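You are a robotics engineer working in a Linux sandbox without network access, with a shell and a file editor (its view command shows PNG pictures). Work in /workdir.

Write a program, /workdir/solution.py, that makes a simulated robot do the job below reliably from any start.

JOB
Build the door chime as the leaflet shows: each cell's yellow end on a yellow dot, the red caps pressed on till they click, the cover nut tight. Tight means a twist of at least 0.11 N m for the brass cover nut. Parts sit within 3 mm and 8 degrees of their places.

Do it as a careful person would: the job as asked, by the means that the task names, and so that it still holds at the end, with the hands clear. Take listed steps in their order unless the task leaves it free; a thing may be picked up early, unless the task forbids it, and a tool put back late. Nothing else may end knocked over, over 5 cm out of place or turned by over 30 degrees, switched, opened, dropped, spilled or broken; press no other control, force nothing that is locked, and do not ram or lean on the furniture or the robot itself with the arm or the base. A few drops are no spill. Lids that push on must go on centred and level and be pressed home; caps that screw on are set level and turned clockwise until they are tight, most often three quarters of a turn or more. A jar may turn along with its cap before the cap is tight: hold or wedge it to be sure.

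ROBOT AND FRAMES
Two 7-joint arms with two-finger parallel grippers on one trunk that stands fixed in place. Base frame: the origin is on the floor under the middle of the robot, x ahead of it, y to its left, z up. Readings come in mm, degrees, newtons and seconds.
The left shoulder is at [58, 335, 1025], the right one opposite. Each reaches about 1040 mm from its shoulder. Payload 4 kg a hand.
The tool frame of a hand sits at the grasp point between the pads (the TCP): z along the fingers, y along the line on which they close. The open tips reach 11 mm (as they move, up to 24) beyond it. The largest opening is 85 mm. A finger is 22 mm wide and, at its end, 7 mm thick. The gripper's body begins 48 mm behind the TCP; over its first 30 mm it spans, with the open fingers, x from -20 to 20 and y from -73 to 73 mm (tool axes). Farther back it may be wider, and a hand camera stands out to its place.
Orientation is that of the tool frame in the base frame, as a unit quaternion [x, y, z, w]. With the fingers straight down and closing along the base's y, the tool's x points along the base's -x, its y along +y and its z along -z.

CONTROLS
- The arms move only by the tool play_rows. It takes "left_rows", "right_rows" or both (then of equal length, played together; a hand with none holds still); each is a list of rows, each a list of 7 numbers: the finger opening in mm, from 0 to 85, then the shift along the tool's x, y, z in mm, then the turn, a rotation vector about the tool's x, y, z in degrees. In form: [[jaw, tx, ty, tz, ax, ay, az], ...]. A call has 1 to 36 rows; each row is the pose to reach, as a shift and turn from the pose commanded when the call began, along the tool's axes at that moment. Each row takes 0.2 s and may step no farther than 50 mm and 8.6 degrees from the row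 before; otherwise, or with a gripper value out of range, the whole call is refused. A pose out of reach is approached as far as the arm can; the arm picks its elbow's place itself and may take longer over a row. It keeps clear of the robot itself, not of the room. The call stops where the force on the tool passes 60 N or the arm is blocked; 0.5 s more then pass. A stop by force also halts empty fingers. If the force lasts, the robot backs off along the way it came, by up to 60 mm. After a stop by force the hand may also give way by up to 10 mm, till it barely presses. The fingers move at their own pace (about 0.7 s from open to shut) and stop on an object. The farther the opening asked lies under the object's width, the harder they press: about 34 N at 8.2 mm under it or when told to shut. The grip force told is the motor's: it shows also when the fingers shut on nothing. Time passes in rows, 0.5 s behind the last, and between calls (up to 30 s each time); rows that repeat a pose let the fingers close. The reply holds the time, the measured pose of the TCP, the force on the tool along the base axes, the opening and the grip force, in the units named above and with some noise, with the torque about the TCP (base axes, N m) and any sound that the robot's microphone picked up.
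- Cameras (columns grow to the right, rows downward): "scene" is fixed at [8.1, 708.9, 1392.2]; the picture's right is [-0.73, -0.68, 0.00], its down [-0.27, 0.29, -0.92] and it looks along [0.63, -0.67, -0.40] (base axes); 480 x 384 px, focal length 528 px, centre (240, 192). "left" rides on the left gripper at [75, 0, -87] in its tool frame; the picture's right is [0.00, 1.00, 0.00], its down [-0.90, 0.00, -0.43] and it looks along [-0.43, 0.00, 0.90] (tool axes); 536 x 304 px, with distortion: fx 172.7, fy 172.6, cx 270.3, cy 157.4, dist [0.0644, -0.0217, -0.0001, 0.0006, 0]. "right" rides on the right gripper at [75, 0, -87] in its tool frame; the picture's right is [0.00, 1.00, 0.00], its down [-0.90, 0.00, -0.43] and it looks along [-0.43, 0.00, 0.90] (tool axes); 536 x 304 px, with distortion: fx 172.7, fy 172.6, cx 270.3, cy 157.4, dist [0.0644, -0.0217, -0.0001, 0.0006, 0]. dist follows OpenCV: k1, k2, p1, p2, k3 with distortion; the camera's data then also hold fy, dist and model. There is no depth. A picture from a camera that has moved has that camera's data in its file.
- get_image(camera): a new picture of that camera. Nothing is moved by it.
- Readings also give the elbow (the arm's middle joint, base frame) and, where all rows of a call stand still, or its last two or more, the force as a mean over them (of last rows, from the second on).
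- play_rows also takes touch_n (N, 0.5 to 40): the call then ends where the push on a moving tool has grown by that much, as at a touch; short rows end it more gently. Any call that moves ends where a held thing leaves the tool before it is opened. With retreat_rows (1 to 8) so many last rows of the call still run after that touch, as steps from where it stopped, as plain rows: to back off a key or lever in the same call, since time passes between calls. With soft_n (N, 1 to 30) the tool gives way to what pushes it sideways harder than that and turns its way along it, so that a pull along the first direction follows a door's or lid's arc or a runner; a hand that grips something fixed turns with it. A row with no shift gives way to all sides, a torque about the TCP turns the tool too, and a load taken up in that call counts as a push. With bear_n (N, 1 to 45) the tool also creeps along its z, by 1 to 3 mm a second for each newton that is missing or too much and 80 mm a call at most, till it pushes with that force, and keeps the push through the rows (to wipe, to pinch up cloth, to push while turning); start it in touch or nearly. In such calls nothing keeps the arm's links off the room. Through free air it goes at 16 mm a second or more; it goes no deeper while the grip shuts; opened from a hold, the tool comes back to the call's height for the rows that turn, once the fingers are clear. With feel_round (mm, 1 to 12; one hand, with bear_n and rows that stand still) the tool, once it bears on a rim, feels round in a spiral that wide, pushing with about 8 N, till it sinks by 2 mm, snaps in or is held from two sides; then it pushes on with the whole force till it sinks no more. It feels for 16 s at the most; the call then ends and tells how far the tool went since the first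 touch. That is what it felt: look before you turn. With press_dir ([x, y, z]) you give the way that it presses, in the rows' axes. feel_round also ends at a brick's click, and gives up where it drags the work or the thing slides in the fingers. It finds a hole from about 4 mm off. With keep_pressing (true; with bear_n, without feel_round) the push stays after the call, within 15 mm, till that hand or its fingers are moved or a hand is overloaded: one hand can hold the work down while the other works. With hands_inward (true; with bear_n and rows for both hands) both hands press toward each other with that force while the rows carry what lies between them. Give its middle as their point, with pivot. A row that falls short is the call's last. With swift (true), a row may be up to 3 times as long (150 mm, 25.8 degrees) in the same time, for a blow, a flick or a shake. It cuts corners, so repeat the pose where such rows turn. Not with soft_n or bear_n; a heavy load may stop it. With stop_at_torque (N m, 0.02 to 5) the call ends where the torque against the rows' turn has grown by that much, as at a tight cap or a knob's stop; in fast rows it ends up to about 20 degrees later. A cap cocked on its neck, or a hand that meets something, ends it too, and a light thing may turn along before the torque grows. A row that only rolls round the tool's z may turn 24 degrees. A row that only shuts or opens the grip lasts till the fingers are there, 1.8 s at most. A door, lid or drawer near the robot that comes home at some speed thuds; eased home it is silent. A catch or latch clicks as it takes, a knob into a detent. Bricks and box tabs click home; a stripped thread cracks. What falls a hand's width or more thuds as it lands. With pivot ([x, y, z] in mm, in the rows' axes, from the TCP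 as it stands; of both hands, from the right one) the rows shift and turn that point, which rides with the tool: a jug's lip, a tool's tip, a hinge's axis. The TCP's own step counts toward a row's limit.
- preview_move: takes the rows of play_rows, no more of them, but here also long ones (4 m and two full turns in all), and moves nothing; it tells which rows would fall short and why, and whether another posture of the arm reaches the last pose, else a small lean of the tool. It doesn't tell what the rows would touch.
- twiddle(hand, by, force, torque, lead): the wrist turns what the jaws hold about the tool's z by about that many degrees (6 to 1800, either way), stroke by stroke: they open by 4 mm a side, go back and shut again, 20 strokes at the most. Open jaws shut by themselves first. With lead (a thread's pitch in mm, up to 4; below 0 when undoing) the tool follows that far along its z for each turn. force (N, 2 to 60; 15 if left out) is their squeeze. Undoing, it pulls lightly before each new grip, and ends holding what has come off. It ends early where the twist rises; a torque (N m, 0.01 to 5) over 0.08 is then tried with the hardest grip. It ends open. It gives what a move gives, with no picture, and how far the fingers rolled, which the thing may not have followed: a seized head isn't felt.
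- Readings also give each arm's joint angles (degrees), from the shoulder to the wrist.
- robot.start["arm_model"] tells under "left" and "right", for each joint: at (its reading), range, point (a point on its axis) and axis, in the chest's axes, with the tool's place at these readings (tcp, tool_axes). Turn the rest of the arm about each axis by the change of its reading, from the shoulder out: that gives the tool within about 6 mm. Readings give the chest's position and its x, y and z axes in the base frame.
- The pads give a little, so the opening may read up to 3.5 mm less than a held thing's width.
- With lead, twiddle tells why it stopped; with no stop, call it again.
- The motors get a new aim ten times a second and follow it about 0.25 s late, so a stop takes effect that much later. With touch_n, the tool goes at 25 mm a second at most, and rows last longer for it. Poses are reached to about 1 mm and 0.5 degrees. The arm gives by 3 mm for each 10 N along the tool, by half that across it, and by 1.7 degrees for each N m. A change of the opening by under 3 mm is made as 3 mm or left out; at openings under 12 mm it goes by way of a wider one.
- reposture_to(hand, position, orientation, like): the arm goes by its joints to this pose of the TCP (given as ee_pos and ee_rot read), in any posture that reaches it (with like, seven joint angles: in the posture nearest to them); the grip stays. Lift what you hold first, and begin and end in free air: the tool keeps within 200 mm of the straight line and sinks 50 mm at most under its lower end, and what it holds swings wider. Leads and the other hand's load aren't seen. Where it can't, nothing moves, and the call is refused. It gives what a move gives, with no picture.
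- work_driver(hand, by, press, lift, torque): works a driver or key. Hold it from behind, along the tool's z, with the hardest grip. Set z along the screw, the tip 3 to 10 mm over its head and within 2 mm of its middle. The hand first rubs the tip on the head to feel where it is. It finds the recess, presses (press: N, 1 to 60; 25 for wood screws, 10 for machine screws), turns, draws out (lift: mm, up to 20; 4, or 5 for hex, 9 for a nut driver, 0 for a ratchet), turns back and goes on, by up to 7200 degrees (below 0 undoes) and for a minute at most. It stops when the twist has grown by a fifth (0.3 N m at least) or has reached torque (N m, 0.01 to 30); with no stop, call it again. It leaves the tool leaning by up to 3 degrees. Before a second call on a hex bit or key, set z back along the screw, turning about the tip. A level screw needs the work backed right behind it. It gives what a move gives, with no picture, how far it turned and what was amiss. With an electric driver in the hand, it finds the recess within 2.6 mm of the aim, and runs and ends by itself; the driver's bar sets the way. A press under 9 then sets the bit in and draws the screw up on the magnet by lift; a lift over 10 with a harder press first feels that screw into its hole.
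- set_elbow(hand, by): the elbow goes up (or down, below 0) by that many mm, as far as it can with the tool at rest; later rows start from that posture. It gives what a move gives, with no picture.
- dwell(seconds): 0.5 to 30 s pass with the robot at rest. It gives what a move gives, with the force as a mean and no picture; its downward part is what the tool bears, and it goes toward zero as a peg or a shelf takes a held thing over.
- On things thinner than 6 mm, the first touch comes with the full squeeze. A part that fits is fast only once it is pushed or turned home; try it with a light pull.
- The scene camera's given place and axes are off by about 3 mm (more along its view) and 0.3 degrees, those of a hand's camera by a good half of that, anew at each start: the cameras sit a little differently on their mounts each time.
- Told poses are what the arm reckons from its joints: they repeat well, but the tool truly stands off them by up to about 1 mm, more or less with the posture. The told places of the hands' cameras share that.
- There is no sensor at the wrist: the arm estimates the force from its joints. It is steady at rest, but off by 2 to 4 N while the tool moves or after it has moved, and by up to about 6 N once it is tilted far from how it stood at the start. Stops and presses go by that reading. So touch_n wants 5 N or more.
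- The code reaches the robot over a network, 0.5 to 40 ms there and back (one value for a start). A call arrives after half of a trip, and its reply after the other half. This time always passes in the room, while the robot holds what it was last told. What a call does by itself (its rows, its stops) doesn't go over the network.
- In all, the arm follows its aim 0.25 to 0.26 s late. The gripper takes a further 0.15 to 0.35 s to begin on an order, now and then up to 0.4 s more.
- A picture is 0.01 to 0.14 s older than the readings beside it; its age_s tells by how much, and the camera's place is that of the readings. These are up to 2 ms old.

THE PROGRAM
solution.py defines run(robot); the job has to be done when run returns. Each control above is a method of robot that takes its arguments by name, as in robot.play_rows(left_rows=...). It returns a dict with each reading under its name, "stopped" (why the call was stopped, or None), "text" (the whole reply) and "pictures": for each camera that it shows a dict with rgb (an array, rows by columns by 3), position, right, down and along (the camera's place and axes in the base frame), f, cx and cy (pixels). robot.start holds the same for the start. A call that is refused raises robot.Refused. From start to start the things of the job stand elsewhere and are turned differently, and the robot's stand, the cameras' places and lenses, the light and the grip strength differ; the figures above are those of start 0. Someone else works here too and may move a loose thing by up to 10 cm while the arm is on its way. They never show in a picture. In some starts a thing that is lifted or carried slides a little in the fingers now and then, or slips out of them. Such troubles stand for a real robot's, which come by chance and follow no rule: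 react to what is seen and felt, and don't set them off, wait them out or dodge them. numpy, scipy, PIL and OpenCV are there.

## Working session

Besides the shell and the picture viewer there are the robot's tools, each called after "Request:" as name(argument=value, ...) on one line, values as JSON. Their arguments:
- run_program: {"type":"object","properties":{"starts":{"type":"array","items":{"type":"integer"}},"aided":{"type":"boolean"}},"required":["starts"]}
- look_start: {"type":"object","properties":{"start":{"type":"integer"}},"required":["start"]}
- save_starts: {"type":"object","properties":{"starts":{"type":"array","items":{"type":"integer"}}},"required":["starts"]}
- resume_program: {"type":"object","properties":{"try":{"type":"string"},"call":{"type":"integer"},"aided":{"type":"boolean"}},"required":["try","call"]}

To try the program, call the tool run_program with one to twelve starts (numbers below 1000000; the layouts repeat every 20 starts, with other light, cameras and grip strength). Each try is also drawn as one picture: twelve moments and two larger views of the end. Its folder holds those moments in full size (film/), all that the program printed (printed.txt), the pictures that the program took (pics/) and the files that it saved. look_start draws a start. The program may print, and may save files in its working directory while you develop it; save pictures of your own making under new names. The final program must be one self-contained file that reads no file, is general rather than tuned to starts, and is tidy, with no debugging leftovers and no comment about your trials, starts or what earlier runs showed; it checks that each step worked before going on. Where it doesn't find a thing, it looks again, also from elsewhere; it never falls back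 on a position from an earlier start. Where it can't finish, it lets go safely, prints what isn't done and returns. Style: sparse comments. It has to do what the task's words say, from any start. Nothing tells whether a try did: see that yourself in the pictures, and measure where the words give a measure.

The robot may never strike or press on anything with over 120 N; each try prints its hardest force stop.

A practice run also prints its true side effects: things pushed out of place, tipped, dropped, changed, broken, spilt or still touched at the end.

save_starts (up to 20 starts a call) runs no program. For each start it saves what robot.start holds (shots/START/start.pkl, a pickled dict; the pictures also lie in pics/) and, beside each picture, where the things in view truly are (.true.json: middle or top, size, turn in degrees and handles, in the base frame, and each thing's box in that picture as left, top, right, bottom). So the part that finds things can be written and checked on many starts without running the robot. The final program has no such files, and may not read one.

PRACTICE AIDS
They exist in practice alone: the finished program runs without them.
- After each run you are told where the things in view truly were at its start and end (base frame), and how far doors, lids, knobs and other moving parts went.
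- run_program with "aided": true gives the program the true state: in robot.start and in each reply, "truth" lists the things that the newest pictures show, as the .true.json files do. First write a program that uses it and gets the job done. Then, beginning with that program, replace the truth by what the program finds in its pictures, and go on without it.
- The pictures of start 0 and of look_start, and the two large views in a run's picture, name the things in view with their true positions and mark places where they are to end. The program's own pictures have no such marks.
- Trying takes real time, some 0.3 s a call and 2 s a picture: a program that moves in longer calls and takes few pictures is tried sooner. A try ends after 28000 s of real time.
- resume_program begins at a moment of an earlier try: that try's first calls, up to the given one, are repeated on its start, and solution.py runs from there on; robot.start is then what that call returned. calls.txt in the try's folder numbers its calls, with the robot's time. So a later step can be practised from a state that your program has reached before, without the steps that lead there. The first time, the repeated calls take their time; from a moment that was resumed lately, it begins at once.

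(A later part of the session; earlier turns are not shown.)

```bash
cd /workdir && cat src/d_job.py
```

```text
# ---------------------------------------------------------------- the job

TRANSIT, LANE, EDGE, WALL = 72.0, 45.0, -135.0, 490.0
# Places in the chime's frame, and the hand's pitch, from which the bench is looked over.
OVERVIEWS = {"left": [(-170, -10, 130, 0), (-340, -10, 130, 0), (-420, 130, 170, 25), (-260, 90, 160, 20)],
             "right": [(0, -20, 130, 0), (170, -10, 130, 0), (290, -10, 130, 0), (280, 130, 180, 25),
                       (190, 130, 180, 25)]}
FIXTURES = ([(pose(), (230, 125, PLATE_TOP)), (pose(STUD_X), (10, 10, STUD_TOP))]
            + [(pose(-30, y), (100, 3, 20)) for y in (-27.5, 27.5)]
            + [(pose(x, y), (8, 8, PIN_TOP)) for x, y in (*PINS, (-102.5, 0), (42.5, 0))])
KIT = {COVER: 1, LONG_BAR: 1, SHORT_BAR: 1, CLAMP: 1, COIL: 1, CELL: 4, CAP: 4, GROMMET: 4, NUT: 1}
# Heights over its seat: where a part first meets the chime, where it counts as in, where it is sent;
# and the push that it may get.
SEATING = {CELL: (9, 6, -6, 25), CLAMP: (9.5, 2.5, -3, 10), COIL: (8, 2.5, -3, 8), GROMMET: (22, 2.5, -2, 14),
           LONG_BAR: (12, 4, 2, 10), SHORT_BAR: (12, 4, 2, 10), CAP: (8, 4, -3, 14), COVER: (17, 2.5, -3, 12),
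           NUT: (5.6, 2.3, -6, 8)}
# How far over its seat a part may stand once it is pressed, and the hardest press that it may get.
PRESSES = {CELL: (1, 38), CLAMP: (1.5, 15), COIL: (1.5, 15), GROMMET: (2, 5), LONG_BAR: (1.5, 12),
           SHORT_BAR: (1.5, 12), CAP: (1, 45), COVER: (1.5, 15), NUT: (2.5, -9)}
COVER_SEAT, NUT_SEAT = pose(z=PLATE_TOP), pose(STUD_X, 0, 47)
THREAD, TIGHT = 6.7, 0.17


class Failure(Exception):
    pass


def aligned(T, other):
    """T, or T turned half round, whichever is more like the other pose."""
    return T @ pose(yaw=180 * (T[:3, 0] @ other[:3, 0] < 0))


def distances(points, T, size):
    p = apply(inv(T), points) - [0, 0, size[2] / 2]
    return np.linalg.norm(np.maximum(np.abs(p) - np.divide(size, 2), 0), axis=-1)


class Job:
    def __init__(self, robot):
        self.robot = robot
        self.left, self.right = Hand(robot, "left"), Hand(robot, "right")
        self.active = self.chime = self.bench = self.sides = None
        self.leaflets, self.racks = [], []
        self.source = None
        self.random = np.random.default_rng(0)
        self.needed = dict(KIT)
        self.loose = {part: [] for part in KIT}
        self.built = []

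    # ------------------------------------------------------------ getting about

    def park(self, hand):
        y = 400 if hand is self.left else -330
        if self.chime is not None:
            y = self.chime[1, 3] + (430 if hand is self.left else -310)
        goal = hand.facing(pose(400, y, hand.shoulder[2] + 80), 0 if hand is self.left else -60)
        if hand.chime is None:
            hand.raise_elbow()
            hand.move(goal)
        else:
            self.travel(hand, goal, above=50)

    def use(self, hand):
        if self.active not in (None, hand):
            self.park(self.active)
        self.active = hand

    def cruise(self, hand):
        """The TCP's height over the bench at which fingers and load pass over everything."""
        if not hand.load:
            return TRANSIT + TIPS
        underside = apply(inv(hand.grip), box(*hand.load.size[:2], 0, 0))
        return TRANSIT + max(TIPS, hand.grip[2, 3], -underside[:, 2].min())

    def unwind(self, hand):
        """Sets the arm's posture right, high over the bench's front on the arm's own side."""
        H = pose(430, 0.8 * hand.shoulder[1], hand.shoulder[2] + 90)
        H = hand.facing(H, hand.bearing(H) + hand.sign * hand.roll(hand.aim))
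        hand.move(*self.route(hand, H, 50, LANE), touch_n=20)
        if np.linalg.norm(hand.at[:3, 3] - H[:3, 3]) < 60:
            with suppress(self.robot.Refused):
                hand.unwind()

    def route(self, hand, goal, above, lane):
        """Poses that lead to goal above everything on the bench, keeping in front of the leaflet."""
        C = hand.chime if self.bench is None else self.bench
        turn = abs(hand.coordinates(goal)[6] - hand.coordinates(hand.aim)[6])
        if hand.load:
            lane = min(lane, 75 - hand.load.size[0 if turn > 25 else 1] / 2)
        ends = []
        for H in (hand.aim, goal):
            _, v, w = apply(inv(C), H[:3, 3])
            lifted = raised(H, max(0, self.cruise(hand) + above - w))
            ends.append([lifted, pose(*C[:3, 1] * min(0, lane - v)) @ lifted])
        way = ends[0] + ends[1][::-1]
        if apart(hand.aim, goal) < 40 and turn < 20 and not above:
            way = [raised(H, max(hand.aim[2, 3], goal[2, 3]) - H[2, 3]) for H in (hand.aim, goal)]
        return [hand.leaned(H) for H in way + [goal]]

    def travel(self, hand, goal, above=0, lane=LANE, jaw=None, rest=2):
        hand.raise_elbow()
        for again in range(3):
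            if hand.wound_up() and apart(hand.aim, goal) > 40 or again == 2:
                self.unwind(hand)
            care = {"touch_n": 15} if again else {}
            if not hand.move(*self.route(hand, goal, above + 40 * bool(again), lane), jaw=jaw, rest=rest,
                             step=32 if hand.load else 45, **care):
                return
        raise Failure("the hand's way is blocked")

    def obstacles(self, ignore=None):
        boxes = [(self.chime @ T, size) for T, size in FIXTURES]
        boxes += [(self.chime @ seat, part.size) for part, seat in self.built]
        boxes += [(T, part.size) for part in KIT for T in self.likely(part) if T is not ignore]
        return boxes

    def crowding(self, poses, gap, ignore):
        """A cost for each pose of a hand that comes near other things."""
        points = np.array([apply(H, envelope(gap)) for H in poses])
        u, _, w = np.moveaxis(apply(inv(self.bench), points), -1, 0)
        cost = 40 * np.maximum(0, -w.min(1)) + 5 * np.maximum(0, u.max(1) - WALL)
        for T, (length, width, height) in self.obstacles(ignore):
            if np.linalg.norm(points[:, 0] - T[:3, 3], axis=1).min() < 250:
                cost += 40 * np.maximum(3 - distances(points, T, (length, width, height - 3)).min(1), 0)
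        for leaflet in self.leaflets:
            cost += 8 * np.maximum(16 - distances(points, *leaflet).min(1), 0)
        return cost

    # ------------------------------------------------------------ finding the way round

    def find_chime(self, hand):
        hand.raise_elbow()
        for x, y in ((400, -70), (480, -70), (400, -220), (400, 80)):
            hand.move(hand.facing(pose(x, y, hand.shoulder[2] + 90)), jaw=85, rest=2)
            view = hand.look()
            for z in hand.shoulder[2] - np.array([120, 150, 90, 180]):
                for rough, in candidates(view, PLATE, np.array([x + 80, y, z]), 280):
                    fit = lying([view], PLATE, rough, 8, 30)
                    fit = lying([view], PLATE, fit.pose, 4, 10)
                    if fit.score > 0.7 and fit.support > 60:
                        return aligned(fit.pose, pose(yaw=-90) if self.chime is None else self.chime)
        raise Failure("the chime's base was not found")

    def calibrate(self, hand):
        """Feels the base's height, then fits camera mount and base to views from four sides."""
        self.use(hand)
        for again in range(3):
            hand.chime = self.find_chime(hand) if again or self.chime is None else self.chime
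            bed = hand.facing(hand.chime @ pose(-30, 0, BED_TOP + TIPS))
            self.travel(hand, raised(bed, 20), jaw=0)
            self.touch(hand, raised(bed, -20), slack=35)
            C = raised(hand.chime, hand.at[2, 3] - bed[2, 3])
            views = []
            for k in range(4):
                H = hand.facing(C @ pose(-30 * hand.sign, 0, 100)) @ pose(yaw=hand.sign * 90 * k)
                hand.move(*([] if k else [raised(hand.aim, 60)]), hand.leaned(H), jaw=85, rest=2)
                views.append(hand.look())
            mount, C = fit_mount(views, C)
            log("mount", hand.side, mount, untwist(C), [lying([v], PLATE, C, 2).score for v in views])  #D
            if abs(mount[:3]).max() < 12 and all(Fit([v], PLATE.shape, C, np.zeros(6), 2).score > 0.6 for v in views):
                hand.mount, hand.chime = mount, C
                return views
        raise Failure("the chime's base could not be measured")

    def touch(self, hand, goal, slack=1e9, force=7, step=10):
        """Moves towards goal until the hand meets something within slack of it."""
        for _ in range(3):
            stopped = hand.move(goal, step=step, touch_n=force)
            if not stopped or np.linalg.norm(hand.at[:3, 3] - goal[:3, 3]) < slack:
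                break
        return stopped

    def read_dots(self, views):
        """Turns the chime's frame so that the dots lie in the cradles, and tells each one's side."""
        def yellow(C):
            return np.array([[np.mean([share(view, "brass", apply(C, cylinder(5, BED_TOP, BED_TOP, x, y)))
                                       for view in views]) for y in (-DOT_Y, DOT_Y)] for x in CRADLES])

        turn = max(pose(), pose(yaw=180), key=lambda T: np.ptp(yellow(self.right.chime @ T), axis=1).sum())
        self.chime = self.right.chime = self.right.chime @ turn
        log("dots", yellow(self.chime).tolist())  #D
        return np.where(yellow(self.chime).argmax(1), 1, -1)

    def overviews(self, hand, shift=0):
        self.use(hand)
        views = []
        for u, v, w, pitch in OVERVIEWS[hand.side]:
            H = hand.facing(self.bench @ pose(u + shift, v, w)) @ pitched(-pitch)
            self.travel(hand, H, jaw=85, lane=130 if hand.aim[2, 3] > H[2, 3] - 55 else LANE)
            views.append(hand.look())
        return views

    def find_leaflets(self, views):
        """Leaning boxes for the leaflets, from the white along their feet."""
        us, vs = np.arange(-640, 320, 4), np.arange(80, 170, 2)
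        grid = apply(self.bench, np.dstack([*np.meshgrid(us, vs), np.zeros((len(vs), len(us)))]))
        white, count = 0, 1e-6
        for view in views:
            colour, seen = view.colours_at(grid)
            seen &= np.linalg.norm(grid - view.eye, axis=2) < 400
            white, count = white + likeness(colour, "white") * seen, count + seen
        white = white / count > 0.4
        foot = int(np.argmax(white[:, us > -300].sum(1) > 50))
        runs = ndimage.label(ndimage.binary_closing(white[max(foot - 4, 0):foot + 5].any(0), np.ones(5)))[0]
        for run, in ndimage.find_objects(runs):
            u0, u1 = us[run][0] - 2, us[run][-1] + 2
            if u1 - u0 > 60:
                T = self.bench @ pose((u0 + u1) / 2, vs[foot] - 3) @ rolled(-23)
                self.leaflets.append((T @ pose(0, 100, -100), (u1 - u0, 200, 400)))
                log("leaflet", u0, u1, vs[foot])  #D

    def likely(self, part):
        return self.loose[part][:self.needed[part]]

    def pages(self):
        return [apply(T, box(length, 0, 100, height, 0, -width / 2)) for T, (length, width, height) in self.leaflets]

    def spot(self, view, part, centre, radius):
        """Sightings of loose parts of this kind: those on the bench and on no other known thing."""
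        solids = [solids_of(PLATE, self.chime)] + [solids_of(p, self.chime @ T) for p, T in self.built]
        solids += [solids_of(p, T) for p in KIT if p.size[0] > part.size[0] for T in self.likely(p)]
        free = view.without(solids + self.pages())
        fits = []
        for fit in sightings(view, part, centre, radius):
            middle = apply(fit.pose, [[[0, 0, part.size[2] / 2]]])
            ring = apply(fit.pose, cylinder(part.size[0] + 24, 0, 0))
            if free.colours_at(middle)[1].all() and (part.period or share(free, "wood", ring) > 0.5):
                fits.append(fit)
        return fits

    def survey(self, views, part):
        """Where the views show parts of this kind, the surest first."""
        heaps = []
        for view in views:
            centre = np.r_[apply(view.tool, [-30, 0, 0])[:2], self.chime[2, 3] + part.rest]
            for fit in self.spot(view, part, centre, 240):
                heap = next((h for h in heaps if apart(h[0].pose, fit.pose) < 12), [])
                if not heap:
                    heaps.append(heap)
                heap.append(fit)
        heaps.sort(key=lambda heap: -sum(fit.score ** 2 for fit in heap))
        log("stock", part.name, [(np.round(h[0].pose[:2, 3]).tolist(), [round(f.score, 1) for f in h]) for h in heaps])  #D
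        return [max(heap, key=lambda fit: fit.support * fit.score).pose for heap in heaps]

    def prepare(self):
        self.park(self.left)
        self.sides = self.read_dots(self.calibrate(self.right))
        self.bench = self.chime
        views = self.overviews(self.right)
        self.calibrate(self.left)
        if apart(self.left.chime, self.chime) > 6:
            self.chime = self.right.chime = raised(self.left.chime, self.chime[2, 3] - self.left.chime[2, 3])
        views += self.overviews(self.left)
        self.find_leaflets(views)
        for part in KIT:
            self.loose[part] = self.survey(views, part)
        self.racks = [(T, (max(p.size[0], 80), 60, 3)) for p in KIT if p.rest for T in self.likely(p)]

    def search(self, part, shift):
        for hand in sorted((self.left, self.right), key=lambda hand: hand is not self.active):
            self.loose[part] = self.survey(self.overviews(hand, shift), part)
            if self.loose[part]:
                return
        for u in (0, -150, 150, -300, 290):
            if self.recover(part, self.bench @ pose(u + shift, -20)):
                return

    # ------------------------------------------------------------ taking a part

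    def plan(self, hand, part, T, seat):
        """The best grip for taking the part from T to its seat, and what it costs."""
        options = []
        for pitch in (0, 4, 8, 13, -4, -8):
            grips = [part.grip(yaw, pitch) for yaw in part.turns]
            taking = [T @ G for G in grips]
            placing = np.array([hand.strain(self.chime @ seat @ G) for G in grips])
            cost = (self.crowding(taking, part.width + 10, T) + [hand.strain(H) for H in taking]
                    + (placing if part.period == 360 else placing.min()) + 2.5 * abs(pitch))
            options.append((cost.min() + 4 * (hand is not self.active), grips[cost.argmin()]))
            if cost.min() < 2.5 * abs(pitch) + 10:
                break
        return min(options, key=lambda option: option[0])

    def fetch(self, part, seat):
        """Takes one loose part of this kind, and returns the hand that holds it."""
        searches = 0
        for _ in range(12):
            if not self.loose[part]:
                if searches == 3:
                    break
                self.search(part, (0, 60, -60)[searches])
                searches += 1
                continue
            cost, G, hand, T = min(((*self.plan(hand, part, T, seat), hand, T) for T in self.likely(part)
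< truncated lines 297-426 >
...      H = raised(H, 0.5 - apply(H, np.vstack([load, envelope(hand.load.width)]))[:, 2].min())
        goals = [self.bench @ pose(u, v, 0, yaw) @ H
                 for u in range(-300, 220, 25) for v in (-95, -75, -55, -35) for yaw in range(0, 360, 18)]
        points = np.array([apply(H, load) for H in goals])
        room = [distances(points, T, size).min(1) for T, size in self.obstacles() + self.racks]
        room = np.min(room + [np.maximum(apply(inv(self.bench), points)[..., 1].min(1) - EDGE, 0)], axis=0)
        costs = 900 / (room + 3) + self.crowding(goals, hand.load.width + 10, None) + [hand.strain(H) for H in goals]
        log("release", costs.min(), room[costs.argmin()], untwist(inv(self.bench) @ goals[costs.argmin()])[:3], hand.roll(goals[costs.argmin()]), tilt_of(tip))  #D
        return goals[costs.argmin()]

    def retrieve(self, hand, part, T, daring):
        """Picks up a part however it lies, and lays it on the bench, turned towards the right way up."""
        options = []
        for shape, P, cost in self.ways_to_hold(part, T):
            curved = part is CELL or not part.period and tilt_of(T) > 45
            highest = shape.size[2] / 2 + 2.5 if curved else shape.size[2] - 2.5
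            for tips in np.arange(shape.tips, min(highest, shape.tips + 7), 1.5):
                stand_in = replace(shape, tips=tips)
                H = P @ stand_in.grip(0, 0)
                options.append((cost + 4 * (tips - shape.tips) + hand.strain(H) + self.random.uniform(0, daring)
                                + self.crowding([H], shape.width + 7, None)[0], stand_in, P))
        cost, shape, P = min(options, key=lambda option: option[0])
        log("RETRIEVE", part.name, cost, shape.width, shape.tips, shape.grip_x, untwist(inv(self.chime) @ P))  #D
        G = shape.grip(0, 0)
        self.travel(hand, raised(P @ G, shape.size[2] - shape.tips + 22), above=15, jaw=shape.width + 7)
        if not self.grasp(hand, shape, P, G):
            return
        x, y, z = hand.at[:3, :3].T @ T[:3, 2]
        if part is COVER:
            goal = aligned(self.source, P) @ hand.grip
        elif shape.size[0] > 100:
            goal = self.set_down(hand, rolled((abs(y) > 0.7) * (48 if part is CLAMP else 22)))
        else:
            goal = self.set_down(hand, pitched(58 * (z < 0.7 and abs(y) < 0.7)))
        self.lay(hand, goal)

    def recover(self, part, place):
        """Looks for a stray part around a place and sees to it that it lies well. Tells whether there was one."""
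        radius = 170
        for attempt in range(12):
            try:
                if self.active.pinches():
                    self.lay(self.active, self.active.origin)
                    place = self.active.at
                views, T = self.inspect(part, place, radius)
                if T is None:
                    return False
                if apart(T, place) > 60:
                    place, radius = T, 60
                    continue
                lies = self.resting(views, part, T)
                if lies is not None:
                    self.loose[part].insert(0, lies)
                    return True
                self.retrieve(self.active, part, T, 8 * attempt)
            except Slipped:
                log("SLIPPED", "again")  #D
                pass
            place, radius = self.active.at, 170
        raise Failure(f"a {part.name} lies where it cannot be got at")

    # ------------------------------------------------------------ putting it in

    def track(self, hand, view):
        """Follows the base, which stands loose. Returns how far it has moved, None if it is not seen."""
        carried = [solids_of(hand.load, hand.at @ inv(hand.grip))] if hand.load else []

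        def measure(C):
            if not self.needed[COVER]:
                return lying([view.without(carried)], COVER, C @ COVER_SEAT, 5, 1)
            solids = [solids_of(part, C @ T) for part, T in self.built]
            return Fit([view.without(solids + carried)], PLATE.shape, C, [3, 3, 0, 0, 0, 1.5], 7)

        fit = measure(hand.chime)
        log("chime", untwist(inv(hand.chime) @ fit.pose)[[0, 1, 5]], fit.score, fit.support, fit.sigma[[0, 1, 5]], fit.swell)  #D
        if fit.score < 0.6:
            rough = candidates(view.without(carried), PLATE, hand.chime[:3, 3], 130)
            fit = max([fit] + [measure(measure(aligned(T, hand.chime)).pose) for T, in rough], key=lambda f: f.score)
        if fit.score < 0.6 or fit.sigma[:2].max() > 0.4:
            return None
        x, y, _, _, _, yaw = untwist(inv(hand.chime) @ fit.pose)
        for owner in (self, self.left, self.right):
            owner.chime = owner.chime @ pose(x, y, 0, yaw)
        return np.hypot(x, y) + abs(yaw)

    def watch(self, hand, H):
        """Looks at the base from over its middle, with the hand turned like H."""
        if hand.load is COVER:
            self.travel(hand, raised(H, 55))
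            TAG[0] = "offer cover"  #D
            return hand.look()
        yaw = yaw_of(inv(hand.chime) @ H)
        height = max(100, self.cruise(hand))
        for reach, up in ((40, 0), (40, 0), (20, 30), (0, 60), (40, 0)):
            self.travel(hand, hand.chime @ pose(0, reach * np.sin(np.radians(yaw)), height + up, yaw))
            TAG[0] = "offer " + (hand.load.name if hand.load else "")  #D
            view = hand.look()
            moved = self.track(hand, view)
            if moved is not None and moved < 10:
                return view
        raise Failure("the chime's base went out of sight")

    def check_grip(self, hand, view):
        """Measures how the part sits in the fingers. Tells whether that is still known well."""
        part, T = hand.load, hand.at @ inv(hand.grip)
        fit = Fit([view], part.held or part.shape, T, part.play, 4)
        shift = untwist(inv(T) @ fit.pose)
        log("held", shift, fit.score, fit.support, fit.sigma, shows(view, part, fit.pose))  #D
        plain = fit.support > 100 and fit.score > 0.6
        likely = fit.score > 0.3 and shows(view, part, fit.pose) and abs(shift).max() < (5 if part.period else 2)
        if plain or likely:
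            hand.grip = inv(fit.pose) @ hand.at
        return plain or likely

    def approach(self, hand, goal, entry):
        """Comes down in short steps, each of which corrects the last one's error."""
        over = raised(goal, entry + 9)
        hand.move(raised(over, max(0, hand.aim[2, 3] - over[2, 3])), over)
        for height in (6, 3.5, 1.5):
            hand.move(raised(goal, entry + height), step=3, rest=1)

    def tuck(self, hand, goal, seat):
        """Dips a cell's flat end into its cradle, draws it against the wall there and levels the cell."""
        end = hand.chime @ seat @ pose(-CELL.size[0] / 2)

        def at(shift, height, lean):
            return end @ twist([-shift, 0, height, 0, -lean, 0]) @ inv(end) @ goal

        self.approach(hand, at(-2, 0, 7), 9)
        hand.move(at(-2, 6, 7), step=2)
        if hand.at[2, 3] - at(-2, 6, 7)[2, 3] > 1.3:
            return None
        hand.move(at(1, 6, 7), at(1.3, 6.2, 3.5), at(1.6, 6.4, 0), at(2, 3, 0), step=1.2)
        return at(2, 0, 0)

    def lower(self, hand, goal):
        """Lowers the part, working it past an edge in small circles. Tells whether it went in."""
        _, inside, depth, push = SEATING[hand.load]
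        k = np.arange(1, 25)
        circles = np.interp(k, [0, 4, 20, 24], [0, 1, 1.8, 0]) * np.exp(1j * k * np.pi / 4)
        for again in range(3):
            if again:
                hand.move(*(pose(c.real, c.imag, height - 1.5 - n / 10) @ goal @ pose(yaw=0.5 * abs(c) * np.sin(2 * n))
                            for n, c in zip(k, circles)))
            hand.move(raised(goal, depth), step=2, touch_n=push)
            height = hand.at[2, 3] - goal[2, 3]
            log("DOWN" if height < inside else "STALL", hand.load.name, again, hand.chime[:3, :3].T @ (hand.at[:3, 3] - goal[:3, 3]), hand.force)  #D
            if height < inside:
                hand.move(hand.at)
                return True
        return False

    def turned(self, hand, seat):
        """Of the ways round in which the held part fits its seat, the easiest for the hand."""
        yaws = {360: (0,), 180: (0, 180), 0: (90, 75, 105, 60, 120, -90)}[hand.load.period]

        def effort(S):
            H = hand.chime @ S @ hand.grip
            return hand.strain(H) + bool(hand.load.period) * abs(wrap(yaw_of(H) - yaw_of(hand.aim))) / 10

        return min((seat @ pose(yaw=yaw) for yaw in yaws), key=effort)

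    def insert(self, hand, seat):
        """Brings the held part into its seat, and tells whether it went in."""
        entry = SEATING[hand.load][0]
        seat = self.turned(hand, seat)
        for _ in range(3):
            if not self.check_grip(hand, self.watch(hand, hand.chime @ seat @ hand.grip)):
                break
            goal = hand.chime @ seat @ hand.grip
            goal = hand.chime @ pose(*OFF.get(hand.load.name, lambda: (0, 0))()) @ inv(hand.chime) @ goal  #D
            if hand.load is CELL:
                # Its cradle grips it, so once it is in there it cannot be lifted without the base.
                tucked = self.tuck(hand, goal, seat)
                if tucked is not None:
                    hand.move(raised(tucked, -6), step=2, touch_n=25)
                    log("DOWN cell", hand.chime[:3, :3].T @ (hand.at[:3, 3] - tucked[:3, 3]), hand.force)  #D
                    hand.move(hand.at)
                    return True
            else:
                self.approach(hand, goal, entry)
                if self.lower(hand, goal):
                    return True
            TAG[0] = "stall"; hand.look()  #D
            hand.rise(entry + 5 + goal[2, 3] - hand.aim[2, 3], step=3)
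        return False

    def push_home(self, hand, part, seat, clicks):
        """Presses on the part until it is down or clicks. Returns how far it then stands over its seat."""
        force = PRESSES[part][1]
        top = apply(hand.chime @ seat, [part.grip_x, 0, part.size[2]])
        over = hand.leaned(pose(*top + [0, 0, TIPS + 16], yaw_of(hand.aim)))
        self.travel(hand, over, jaw=8 if part is GROMMET else 0, rest=4)
        hand.move(raised(over, -23), step=2.5, touch_n=8)
        for pushed in range(0, 49, 6):
            height = apply(hand.at, [0, 0, -TIPS])[2] - 0.15 * tilt_of(over) - top[2]
            log("PRESSED", part.name, pushed, height, hand.force, hand.clicks - clicks)  #D
            down = hand.clicks > clicks or height < -2.5 if part is CAP else height < 0.1
            if down or hand.force[2] > force or pushed == 48 or hand.move(raised(hand.aim, -6), step=3, rest=1):
                break
        if hand.pinches():
            hand.set_jaw(18)
        hand.rise(pushed + 16 - min(height, 0), step=10)
        return height

    def fit(self, hand, part, seat):
        """Puts the held part in and presses it home. Tells whether it then sits there."""
        clicks = hand.clicks
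        if not self.insert(hand, seat):
            return False
        hand.set_jaw(part.width + 4)
        hand.move(raised(hand.aim, 8), hand.leaned(raised(hand.aim, part.size[2] - part.tips + 16)), step=8)
        for _ in range(3):
            height = self.push_home(hand, part, seat, clicks)
            if hand.clicks > clicks if part is CAP else abs(height + 1) < PRESSES[part][0] + 1:
                return True
            if part not in (CELL, CAP) or height < -2.5:
                break
            self.watch(hand, hand.aim)
        log("NOT HOME", height)  #D
        if part in (CELL, CAP) and -2.5 < height < 5:
            # Partly in, it would lift the base with it if it were taken out.
            raise Failure(f"a {part.name} could not be pressed home")
        return False

    def install(self, part, seat):
        for _ in range(8):
            with suppress(Slipped):
                if self.fit(self.fetch(part, seat), part, seat):
                    self.needed[part] -= 1
                    self.built.append((part, seat))
                    return
            log("SLIPPED" if not self.active.load else "NOT IN", part.name)  #D
            self.recover(part, self.active.at)
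        raise Failure(f"the {part.name} did not go into its place")

    # ------------------------------------------------------------ the steps

    def tighten(self, hand):
        yaw = hand.bearing(hand.aim) + hand.sign * (150 + 50 * hand.sign)
        height = THREAD
        for _ in range(8):
            self.travel(hand, pose(*apply(hand.chime @ NUT_SEAT, [0, 0, 55]), yaw), jaw=32)
            TAG[0] = "nut"  #D
            self.track(hand, hand.look())
            goal = pose(*apply(hand.chime @ NUT_SEAT, [0, 0, NUT.tips + TIPS]), yaw)
            self.approach(hand, raised(goal, height), 10)
            self.touch(hand, raised(goal, height), step=3)
            tight = hand.twiddle(720, TIGHT)
            height = float(np.clip(hand.at[2, 3] - goal[2, 3], 1, THREAD))
            hand.move(raised(hand.aim, 24), jaw=32, step=8)
            if tight:
                height = self.push_home(hand, NUT, NUT_SEAT, hand.clicks)
                TAG[0] = "tight"; hand.move(raised(hand.aim, 10), jaw=32, rest=3); self.track(hand, hand.look())  #D
                if abs(height) < 2:
                    return
        raise Failure("the nut is not tight")

    def steps(self):
        """The parts and their seats, in the leaflet's order."""
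        return ([(CELL, pose(x, 0, BED_TOP, 90 * side)) for x, side in zip(CRADLES, self.sides)]
                + [(CLAMP, pose(-30, 0, 26)), (COIL, pose(90, 0, PLATE_TOP, 90))]
                + [(GROMMET, pose(x, y, COLLAR_TOP)) for x, y in PINS]
                + [(LONG_BAR, pose(0, 45, 24)), (SHORT_BAR, pose(0, -45, 24))]
                + [(CAP, pose(x, y, 28)) for x, y in PINS]
                + [(COVER, COVER_SEAT), (NUT, raised(NUT_SEAT, THREAD))])

    def build(self):
        if not restore(self):  #D
            self.prepare()  #F
        for part, seat in self.steps():
            if any(part is p and np.allclose(seat, s) for p, s in self.built): continue  #D
            log("STEP", part.name); dump(self, 1)  #D
            self.install(part, seat)
        self.tighten(self.active)

    def finish(self):
        hand = self.active or self.right
        if hand.load:
            self.lay(hand, hand.origin)
        if hand.chime is not None:
            self.park(hand)


def run(robot):
    job = Job(robot)
    try:
        job.build()
        print("The chime is built.")
    except (Failure, robot.Refused) as trouble:
        undone = [f"fit {count} x {part.name}" for part, count in job.needed.items() if count]
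        print(f"Stopped: {trouble}. Not done: {', '.join(undone + ['tighten the nut'])}.")
    try:
        job.finish()
    except (Failure, Slipped, robot.Refused) as trouble:
        print(f"The hand could not be put aside: {trouble!r}")
```

```bash
cd /workdir && sed -n 294,430p src/d_job.py
```

```text
                searches += 1
                continue
            cost, G, hand, T = min(((*self.plan(hand, part, T, seat), hand, T) for T in self.likely(part)
                                    for hand in (self.left, self.right)), key=lambda option: option[0])
            log("plan", part.name, hand.side, cost, (inv(self.chime) @ T)[:3, 3], untwist(G))  #D
            TAG[0] = "hover " + part.name  #D
            self.use(hand)
            if part is COVER:
                self.watch(hand, hand.facing(hand.chime))
            self.travel(hand, raised(T @ G, part.size[2] - part.tips + 22), jaw=part.width + 10)
            view = hand.look()
            now = self.identify(view, part, T)
            self.loose[part] = [P for P in self.loose[part] if P is not T]
            if now is None:
                continue
            if apart(now, T) < 8 and abs(wrap(yaw_of(now) - yaw_of(T))) < 10:
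                self.source = now
                if self.grasp(hand, part, now, G):
                    return hand
                self.recover(part, now)
            else:
                self.loose[part].insert(0, now)
        raise Failure(f"no {part.name} could be found and picked up")

    def identify(self, view, part, T):
        """The part that was last seen at T, as it lies now."""
        others = [P for P in self.likely(part) if P is not T]
        for radius in (20, 130):
            fits = [fit for fit in self.spot(view, part, T[:3, 3], radius)
                    if all(apart(fit.pose, P) > 10 for P in others)]
            if not fits and radius == 20:
                fits = [fit for fit in [lying([view], part, T)] if fit.score > 0.6 and shows(view, part, fit.pose)]
            if fits:
                now = max(fits, key=lambda fit: fit.score - apart(fit.pose, T) / 500).pose
                log("seen", untwist(inv(T) @ now), [f.score for f in fits])  #D
                if part.period != 360:
                    turn = wrap(yaw_of(now) - yaw_of(T), part.period) if part.period else 0
                    now = pose(*now[:3, 3], yaw_of(T) + turn)
                return now
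        log("not seen")  #D
        return None

    def grasp(self, hand, part, T, G):
        goal = hand.leaned(T @ G)
        goal = raised(goal, 0.2 * tilt_of(inv(T @ G) @ goal))
        hand.move(hand.leaned(raised(goal, part.size[2] - part.tips + 4)))
        self.touch(hand, goal)
        if hand.at[2, 3] - goal[2, 3] < 3:
            hand.set_jaw(part.width - part.squeeze)
        if not hand.holds(part):
            hand.set_jaw(part.width + 10)
            hand.rise(part.size[2] + 20)
            return False
        # The pads centre the part and square it to themselves; a long part keeps most of its roll.
        G = inv(T) @ hand.at @ pose(z=-TIPS)
        turn = pose(yaw=yaw_of(G) - (wrap(yaw_of(G), 180) if part.period else 0))
        x, _, z, roll, pitch, _ = untwist(inv(turn) @ G)
        G = twist([x, 0, z, 0.7 * roll if part.play[3] else 0, pitch, 0]) @ pose(z=TIPS)
        hand.load, hand.origin, hand.grip = part, hand.at, turn @ G if part.period else G
        hand.rise(12, step=6)
        return True

    def lay(self, hand, goal):
        """Sets what the fingers hold down, by touch, with the hand near goal."""
        log("PUT BACK")  #D
        self.travel(hand, raised(goal, 20), above=15)
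        self.touch(hand, raised(goal, -5), slack=12, step=3)
        height = hand.load.size[2] if hand.load else 15
        hand.set_jaw(min(hand.gap + 12, 85))
        hand.rise(height + 20)

    # ------------------------------------------------------------ getting a dropped part back

    def inspect(self, part, place, radius):
        """Views a place from four sides. Returns the views and the pose of a stray part there, or None."""
        u, v, _ = apply(inv(self.bench), place[:3, 3])
        over = self.bench @ pose(np.clip(u, -380, 300), np.clip(v, -60, LANE), 100 + part.size[0] / 4)
        hand = min((self.left, self.right), key=lambda hand: hand.strain(hand.facing(over)) + 20 * (hand is not self.active))
        self.use(hand)
        kinds = (part, *LOOKALIKES.get(part, ()))
        views = []
        for k in sorted(range(4), reverse=bool(hand.roll(hand.aim) > 170)):
            self.travel(hand, hand.facing(over) @ pose(yaw=hand.sign * 90 * k) @ pose(-15), above=15, jaw=85)
            TAG[0] = "stray " + part.name  #D
            views.append(hand.look())
        if abs(u) < 130 and part is not COVER:
            self.track(hand, views[0])
        known = [solids_of(p, self.chime @ seat, 0.5) for p, seat in self.built if p in kinds]
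        known += [solids_of(p, T) for p in kinds for T in self.likely(p)]
        views = [view.without(known + self.pages()) for view in views]
        pickle.dump((part.name, views[0].n, known + self.pages(), np.r_[place[:2, 3], hand.chime[2, 3]], radius), open(f"i{views[0].n:03d}.pkl", "wb"))  #D
        return views, locate(views, part, np.r_[place[:2, 3], hand.chime[2, 3]], radius)

    def resting(self, views, part, T):
        """The part's pose if it lies at T ready to be taken: upright, on the bench or its rack. Else None."""
        length, _, height = part.size
        x, y, z = apply(T, [0, 0, height / 2]) - [0, 0, height / 2]
        level = min(self.active.chime[2, 3] + np.array([0, part.rest]), key=lambda level: abs(level - z))
        fit = lying(views, part, pose(x, y, level, yaw_of(T)), 3)
        off_base = distances(solids_of(part, fit.pose, -1), self.chime, (*PLATE.size[:2], 200)).min() > 1
        crowded = self.crowding([fit.pose @ part.grip(yaw, 0) for yaw in part.turns], part.width + 10, None).min()
        log("resting", z - level, tilt_of(T), T[2, 0] * length / 2, fit.score, off_base, crowded)  #D
        flat = tilt_of(T) < 40 and abs(z - level) < 2.5 + length / 60 and abs(T[2, 0]) * length < 8
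        return fit.pose if flat and off_base and crowded < 100 and fit.score > 0.55 else None

    def ways_to_hold(self, part, T):
        """For a part that lies anyhow at T: stand-ins for it as it lies, their poses, and a cost for each."""
        length, width, height = part.size
        quarters = round(roll_of(T) / 90)
        middle = T @ pose(z=height / 2) @ rolled(np.clip(wrap(roll_of(T), 90), -15, 15) - roll_of(T))
        tipped = bool(quarters) and length < 100
        if quarters % 2:
            width, height = height, width
            part = replace(part, size=(length, width, height), width=width, tips=height / 2 if length > 100 else 2.5)
        for yaw in range(0, 360, 90 if part.period or quarters % 2 else 15):
            P = middle @ pose(0, 0, -height / 2, yaw)
            shape, cost = replace(part, grip_x=part.grip_x * (-1 if yaw else 1)), 40 * tipped
            if tipped and yaw % 180:
                # Held like this it can be set up: the end on the camera's side will be the top.
                shape = replace(part, size=(width, length, height), width=length, tips=2.5, grip_x=-4 * (not part.period))
                cost = 40 * (P[:3, 0] @ T[:3, 2] > 0.5 and part.name in (CAP.name, COIL.name))
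            elif part.period and yaw % 180:
                continue
            for x in np.arange(-3, 4) * min(length / 8, 20) if part.rest else (-6, -3, 0, 3, 6):
                if part.period or abs(shape.grip_x + x) < 8:
                    yield replace(shape, grip_x=shape.grip_x + x), P, cost + abs(x) * (0.3 if part.rest else 2)

    def set_down(self, hand, tip):
        """The hand's pose that lays its load, tipped like this, on a roomy spot of the bench."""
        length, width, height = hand.load.size
        load = apply(inv(hand.grip), np.vstack([box(k * length, width, 0, height) for k in (1, 0.7, 0.4, 0.1)]))
        H = tip @ hand.grip
        H = raised(H, 0.5 - apply(H, np.vstack([load, envelope(hand.load.width)]))[:, 2].min())
        goals = [self.bench @ pose(u, v, 0, yaw) @ H
                 for u in range(-300, 220, 25) for v in (-95, -75, -55, -35) for yaw in range(0, 360, 18)]
        points = np.array([apply(H, load) for H in goals])
        room = [distances(points, T, size).min(1) for T, size in self.obstacles() + self.racks]
```

```bash
cd /workdir && cat src/b_parts.py
```

```text
# ---------------------------------------------------------------- the kit

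PLATE_TOP, BED_TOP, COLLAR_TOP, PIN_TOP, STUD_TOP = 8.0, 11.0, 14.0, 36.0, 59.3
CRADLES = (-72.0, -44.0, -16.0, 12.0)
DOT_Y = 18.5
PINS = ((-56.0, 45.0), (56.0, 45.0), (-40.0, -45.0), (40.0, -45.0))
STUD_X = 58.0


@dataclass(eq=False)
class Part:
    name: str
    size: tuple          # length, width, height
    shape: list          # convex solids, each with the tint that shows its outline
    patch: tuple         # what is searched for: material, length, width, x, z, margin
    marks: tuple = ()    # materials that show at points on its top
    period: int = 360    # the turn after which it looks the same, 0 if round
    rest: float = 0.0    # the height of the rack on which it is laid out
    tips: float = 1.5    # where the fingertips go, over its underside
    width: float = 14.0  # what the fingers then span
    grip_x: float = 0.0
    squeeze: float = 9.0                      # how far under its width the fingers are sent
    play: tuple = (2, 0.3, 0, 0, 0, 0)        # how it may be off in the fingers
    held: list = None                         # its shape there, if the fingers hide much of it

    @property
    def turns(self):
        return range(0, 360, 180 if self.period else 15)

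    def grip(self, yaw, pitch):
        """A hand's pose, in the part's frame, as it holds the part."""
        tips = pose(self.grip_x, 0, self.tips + 11 * abs(np.sin(np.radians(pitch))), yaw)
        return tips @ pitched(-pitch) @ pose(z=tip_reach(self.width))


def holes(diameter, x, z, tint):
    return [(cylinder(diameter, z, z, side * x), tint) for side in (-1, 1)]


def tone_bar(name, length, x):
    return Part(name, (length, 20, 4), [(box(length, 20, 4, 4), "brass")] + holes(6.5, x, 4, "not brass"),
                ("brass", length, 20, 0, 4, 4), period=180, rest=12, tips=-1.5, width=20,
                play=(2, 0.5, 1, 1, 2, 1))


PLATE = Part("base", (230, 125, 8), [(rounded(230, 125, 0, PLATE_TOP, 1.5), "white")],
             ("white", 230, 125, 0, 6, 8), period=180)
CELL = Part("cell", (50, 14.2, 14.2), [(rod(13.1, -24.3, 24.3, 7.1), "cell")],
            ("green", 34, 14, -8, 7, 6), (("brass", [(15, 0, 14), (20, 0, 14)]),),
            rest=5.4, tips=3.5, width=14.2)
CLAMP = Part("clamp", (158, 14, 9), [(box(158, 14, 0, 9), "blue")],
             ("blue", 158, 14, 0, 5, 6), period=180, rest=12, tips=1.5, play=(2, 0.5, 0.3, 0.3, 1, 1))
COIL = Part("coil", (62, 28, 30),
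            [(box(33, 25.5, 29, 29), "red")] + [(rod(4, 21 * end, 31 * end, 19.5), "white") for end in (-1, 1)],
            ("orange", 28, 28, 0, 22, 12), period=180, tips=17, width=26,
            held=[(box(32, 25.5, 29, 29), "not dark")])
GROMMET = Part("grommet", (14, 14, 10), [(cylinder(13, 0.5, 9.5), "dark")],
               ("dark", 14, 14, 0, 5, 7), period=0, squeeze=5)
LONG_BAR = tone_bar("long bar", 190, 56)
SHORT_BAR = tone_bar("short bar", 156, 40)
CAP = Part("cap", (14, 14, 12), [(np.vstack([cylinder(13, 0, 11), cylinder(11, 12, 12)]), "red")],
           ("red", 14, 14, 0, 6, 8), period=0)
COVER = Part("cover", (230, 125, 51),
             [(rounded(95.5, 24, 36, 51, 2.5, -26), "light")]
             + [(box(3.75, 25.75, 39, 39, 12 * i - 89.5, y), "dark") for i in range(16) for y in (-39, 39)],
             ("white", 95, 24, -26, 48, 10),
             (("brown", [(x, y, 39) for x in (40, 75, 105) for y in (-18, 18)]),
              ("brown", [(-100, y, 39) for y in (-18, 0, 18)])), tips=41, width=24, grip_x=-5,
             play=(2, 2, 1, 3, 2, 1))
NUT = Part("nut", (22, 22, 14), [(cylinder(22.3, 14, 14), "brass"), (cylinder(6, 14, 14), "not brass")],
           ("brass", 22, 22, 0, 14, 6), period=0, tips=4, width=22)

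# For a part in any pose: its solids, each with the materials that show where it is.
BODIES = {CELL: [(rod(13.1, -24.3, 9, 7.1), "green"), (rod(13.1, 10, 24.3, 7.1), "brass")],
          CLAMP: [(box(158, 14, 0, 9), "blue")],
          COIL: [(box(33, 25.5, 12, 29), "orange"), (box(40, 28, 0, 11), "dark", "orange")],
          GROMMET: [(cylinder(13, 0.5, 9.5), "dark")],
          LONG_BAR: [(box(190, 20, 0, 4), "brass")],
          SHORT_BAR: [(box(156, 20, 0, 4), "brass")],
          CAP: [(cylinder(13, 0, 11.5), "red")],
          COVER: [(box(230, 125, 0, 39), "brown", "dark"), (box(95, 24, 39, 51, -26), "white")],
          NUT: [(cylinder(22, 0, 14), "brass")]}
LOOKALIKES = {CAP: (COIL,), GROMMET: (COIL, COVER), COIL: (CAP, COVER), LONG_BAR: (SHORT_BAR,), SHORT_BAR: (LONG_BAR,)}


def solids_of(part, T, margin=2.0):
    length, width, height = part.size
    return apply(T, box(length + 2 * margin, width + 2 * margin, 0, height + margin))


# ---------------------------------------------------------------- finding things

def patch_scores(like, seen, length, width, margin, pitch):
    """How well a rectangle along the map's rows is filled, and its surroundings are not."""
    def mean(l, w, x=0.0, y=0.0):
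        size = (int(l / pitch) | 1, int(w / pitch) | 1)
        value = (cv2.blur(like, size) + 0.03) / (cv2.blur(seen, size) + 0.06)
        return np.roll(value, (-round(y / pitch), -round(x / pitch)), (0, 1))

    end = min(0.7 * width, length / 3)
    inner = [mean(0.7 * length, 0.7 * width)]
    if length > 1.5 * width:
        inner += [mean(end, 0.7 * width, s * (length - end - 4) / 2) for s in (-1, 1)]
    outer = [mean(6, width, s * (length / 2 + margin + 3)) for s in (-1, 1)]
    outer += [mean(length, 6, 0, s * (width / 2 + margin + 3)) for s in (-1, 1)]
    whole = mean(length + 2, width + 2)
    return 0.6 * (np.min(inner, axis=0) - np.max(outer, axis=0)) + 0.4 * whole


def candidates(view, part, centre, radius):
    """For each place around centre where the part's patch shows, the rough poses it may have."""
    material, length, width, x, z, margin = part.patch
    pitch = 2.0 if width < 50 else 4.0
    n = int((radius + length / 2 + 20) / pitch)
    X, Y = np.meshgrid(*[np.arange(-n, n + 1) * pitch] * 2)
    colour, seen = view.colours_at(np.dstack([X, Y, np.full_like(X, z)]) + centre)
    maps = np.dstack([likeness(colour, material) * seen, seen]).astype(np.float32)
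    best, turn = np.zeros(X.shape, np.float32), np.zeros(X.shape)
    for yaw in np.arange(0, 180, max(3, 500 // length)) if length > width else [0]:
        M = cv2.getRotationMatrix2D((n, n), float(yaw), 1)
        turned = cv2.warpAffine(maps, M, X.shape)
        score = patch_scores(*cv2.split(turned), length, width, margin, pitch)
        score = cv2.warpAffine(score, M, X.shape, flags=cv2.WARP_INVERSE_MAP)
        turn[score > best] = yaw
        best = np.maximum(best, score)
    best[np.hypot(X, Y) > radius] = 0
    found = []
    while best.max() > 0.45 and len(found) < 8:
        k = np.unravel_index(best.argmax(), best.shape)
        flips = range(0, part.period or 1, 180 if length > width else 20)
        found.append([pose(*centre + [X[k], Y[k], 0], turn[k] + flip) @ pose(-x) for flip in flips])
        best[np.hypot(X - X[k], Y - Y[k]) < max(width, 0.3 * length)] = 0
    return found


def share(view, material, points):
    """How much the points that are in sight look like the material; 0.5 if none is."""
    colour, seen = view.colours_at(np.asarray(points)[None])
    return float(likeness(colour, material)[seen].mean()) if seen.any() else 0.5


def shows(view, part, T):
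    """Whether the part's colours show where they would if it were at T."""
    material, length, width, x, z, _ = part.patch
    patch = np.vstack([box(k * length, width / 2, z, z, x) for k in (0.4, 0.5, 0.6)])
    return all(share(view, material, apply(T, points)) > 0.4 for material, points in ((material, patch), *part.marks))


def lying(views, part, T, reach=6, rise=0.0):
    spread = [6, 6, rise, 0, 0, 6 if part.period else 0]
    if part is COVER:
        T, reach = Fit(views, part.shape[:1], T, spread, 2 * reach).pose, 2
    return Fit(views, part.shape, T, spread, reach)


def sightings(view, part, centre, radius):
    """The fits of this part that the view shows lying around centre, and at its height."""
    fits = []
    for poses in candidates(view, part, centre, radius):
        tried = [lying([view], part, T, 4) for T in poses
                 if all(share(view, material, apply(T, points)) > 0.4 for material, points in part.marks)]
        fits += sorted((fit for fit in tried if fit.score > 0.35), key=lambda fit: fit.score)[-1:]
    return fits


class Hull:
    """Tells how well a solid, in many poses at once, covers its materials in the views."""

    def __init__(self, views, solid, *materials):
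        self.views, self.size = views, np.ptp(solid, axis=0)
        self.middle = solid.mean(0)
        corners = solid[::1 if len(solid) == 8 else 4] - self.middle
        self.points = np.vstack([corners * [k, j, j] for k, j in zip(np.linspace(0.98, 0.1, 6), (0.9, 0.4) * 3)])
        likes = [np.max([likeness(view.colour, material) for material in materials], axis=0) for view in views]
        self.maps = [cv2.GaussianBlur(np.where(view.clear, like - 0.4, -0.05), (0, 0), 0.8)
                     for view, like in zip(views, likes)]

    def at(self, points):
        return np.array([view.sample(image, view.project(points)) for view, image in zip(self.views, self.maps)])

    def covers(self, places, turns):
        faces = self.size.min() / self.size
        rays = np.array([view.eye - places for view in self.views])
        area = np.abs(np.einsum("vni,nij->vnj", rays, turns)) @ faces / np.linalg.norm(rays, axis=2)
        return (area * self.at(self.points @ turns.transpose(0, 2, 1) + places[:, None]).mean(2)).mean(0)


def rough_pose(views, part, centre, radius):
    """A random search for the pose, however tilted, in which the part covers most of its colours."""
    hulls = [Hull(views, *body) for body in BODIES[part]]
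    main, random = hulls[0], np.random.default_rng(0)
    corners = np.vstack([solid for solid, *_ in BODIES[part]]) - main.middle

    def score(x):
        turns = Rotation.from_euler("xyz", x[:, 3:], degrees=True).as_matrix()
        value = np.mean([hull.covers(x[:, :3] + turns @ (hull.middle - main.middle), turns) for hull in hulls], axis=0)
        if not part.period:
            value -= 0.6 * (main.at(x[:, None, :3] + cylinder(part.width + 18, 0, 0)[::4]).mean((0, 2)) + 0.4)
        lowest = x[:, 2] + (turns[:, 2] @ corners.T).min(1)
        return value - (np.abs(x[:, 4]) > 50) - 0.05 * np.maximum(centre[2] - 1 - lowest, 0)

    places = centre + [0, 0, 40] + random.uniform(-1, 1, (600, 500, 3)) * [radius, radius, 38]
    promise = (main.at(places).mean(0) * random.uniform(0.5, 1, places.shape[:2])).ravel()
    places = places.reshape(-1, 3)[np.argsort(-promise)[:2000]].repeat(5, axis=0)
    x = np.c_[places, random.uniform(-1, 1, places.shape) * [25 if part is COVER else 180, 30, 180]]
    for noise in np.geomspace(2 + main.size[0] / 15, 0.3, 30):
        x = x[np.argsort(-score(x))[:80]]
        steps = random.normal(0, noise, (960, 6)) * np.r_[1, 1, 1, 100 / main.size[[1, 0, 0]]]
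        steps[:, 3::2] += random.choice([0, 90, 180, -90], (960, 2), p=[0.85, 0.05, 0.05, 0.05])
        x = np.vstack([x, x.repeat(12, axis=0) + steps * (random.random((960, 6)) < 0.5)])
    scores = score(x)
    x, y, z, roll, pitch, yaw = x[scores.argmax()]
    return pose(x, y, z, yaw) @ pitched(pitch) @ rolled(roll) @ pose(*-main.middle), scores.max()


def hollowness(views, T):
    """How much darker than its rim the middle of a cap's top looks, if the cap is at T."""
    darker, weights = [0.0], [0.05]
    for view in views:
        ray = view.eye - apply(T, [0, 0, 12])
        (middle, seen), (rim, _) = (view.colours_at(apply(T, cylinder(d, 11.5, 11.5))[None]) for d in (2, 9))
        darker.append(np.log(rim[..., 0].mean() / max(middle[..., 0].mean(), 0.01) + 0.01))
        weights.append(seen.all() * max(0, ray @ T[:3, 2] / np.linalg.norm(ray) - 0.1))
    return np.average(darker, weights=weights)


def refine(views, part, T):
    """The fit of a part that lies roughly at T. A round part stands on a face or lies on its side."""
    (solid, *_), *more = BODIES[part]
    half = pose(z=part.size[2] / 2)
    shape = [(s - half[:3, 3], tint) for s, tint in (part.shape if more else [(solid, part.shape[0][1])])]
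    T = T @ half
    if part.period:
        T = T @ rolled(-roll_of(T) if part is CELL else 180 * (part is not COIL and T[2, 2] < 0))
        fit = Fit(views, shape, T, [2, 3, 3, 0 if part is CELL else 3, 3, 3], 4)
    else:
        T = pose(*T[:3, 3])
        fits = [Fit(views, shape, T @ pose(yaw=yaw) @ rolled(90), [3, 3, 3, 3, 10, 0], 4) for yaw in range(0, 180, 30)]
        fit = max([Fit(views, shape, T, [3, 3, 3, 3, 3, 0], 4)] + fits, key=lambda fit: fit.score)
        log("stances", Fit(views, shape, T, [3, 3, 3, 3, 3, 0], 4).score, max(f.score for f in fits))  #D
    if part is CAP:
        ends = [hollowness(views, fit.pose @ rolled(flip) @ inv(half)) for flip in (0, 180)]
        log("ends", ends)  #D
        if ends[0] > (0.25 if tilt_of(fit.pose) < 45 else ends[1]):
            fit.pose = fit.pose @ rolled(180)
    fit.pose = fit.pose @ inv(half)
    return fit


def locate(views, part, centre, radius):
    """The pose of a part that lies anyhow, and on anything, around centre; None if none shows."""
    for _ in range(1 if part.size[0] > 100 else 4):
        T, cover = rough_pose(views, part, centre, radius)
        if cover < 0.1:
            break
        fit = refine(views, part, T)
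        log("located", part.name, cover, fit.score, fit.support, apply(fit.pose, [0, 0, part.size[2] / 2]), tilt_of(fit.pose))  #D
        if fit.score > 0.5 or part.period and cover > 0.25:
            return fit.pose
        views = [view.without([solids_of(part, T)]) for view in views]
    return None


def fit_mount(views, T):
    """The camera's offset on its mount and the plate's pose that agree best with all views."""
    spread = np.array([2.5, 2.5, 4, 0.2, 0.2, 0.2, 5, 5, 0.1, 0.1, 0.1, 3, 0.3])
    x = np.zeros(13)

    def placed(x):
        for view in views:
            view.place(x[:6])
        return T @ twist(x[6:12])

    def misses(x):
        at = placed(x)
        return np.concatenate([((view.project(apply(at, points)) - seen) * normals).sum(1) + x[12]
                               for view, (points, normals, seen, _) in zip(views, edges)])

    for span in (8, 6, 4, 2, 1.5, 1.5):
        edges = [find_edges(view, PLATE.shape, placed(x), span) for view in views]
        x, _ = solve(misses, np.concatenate([e[3] for e in edges]), x, np.zeros(13), spread, max(0.5, span - 1))
    at = placed(x)
    return x[:6], pose(*at[:3, 3], yaw_of(at))
```

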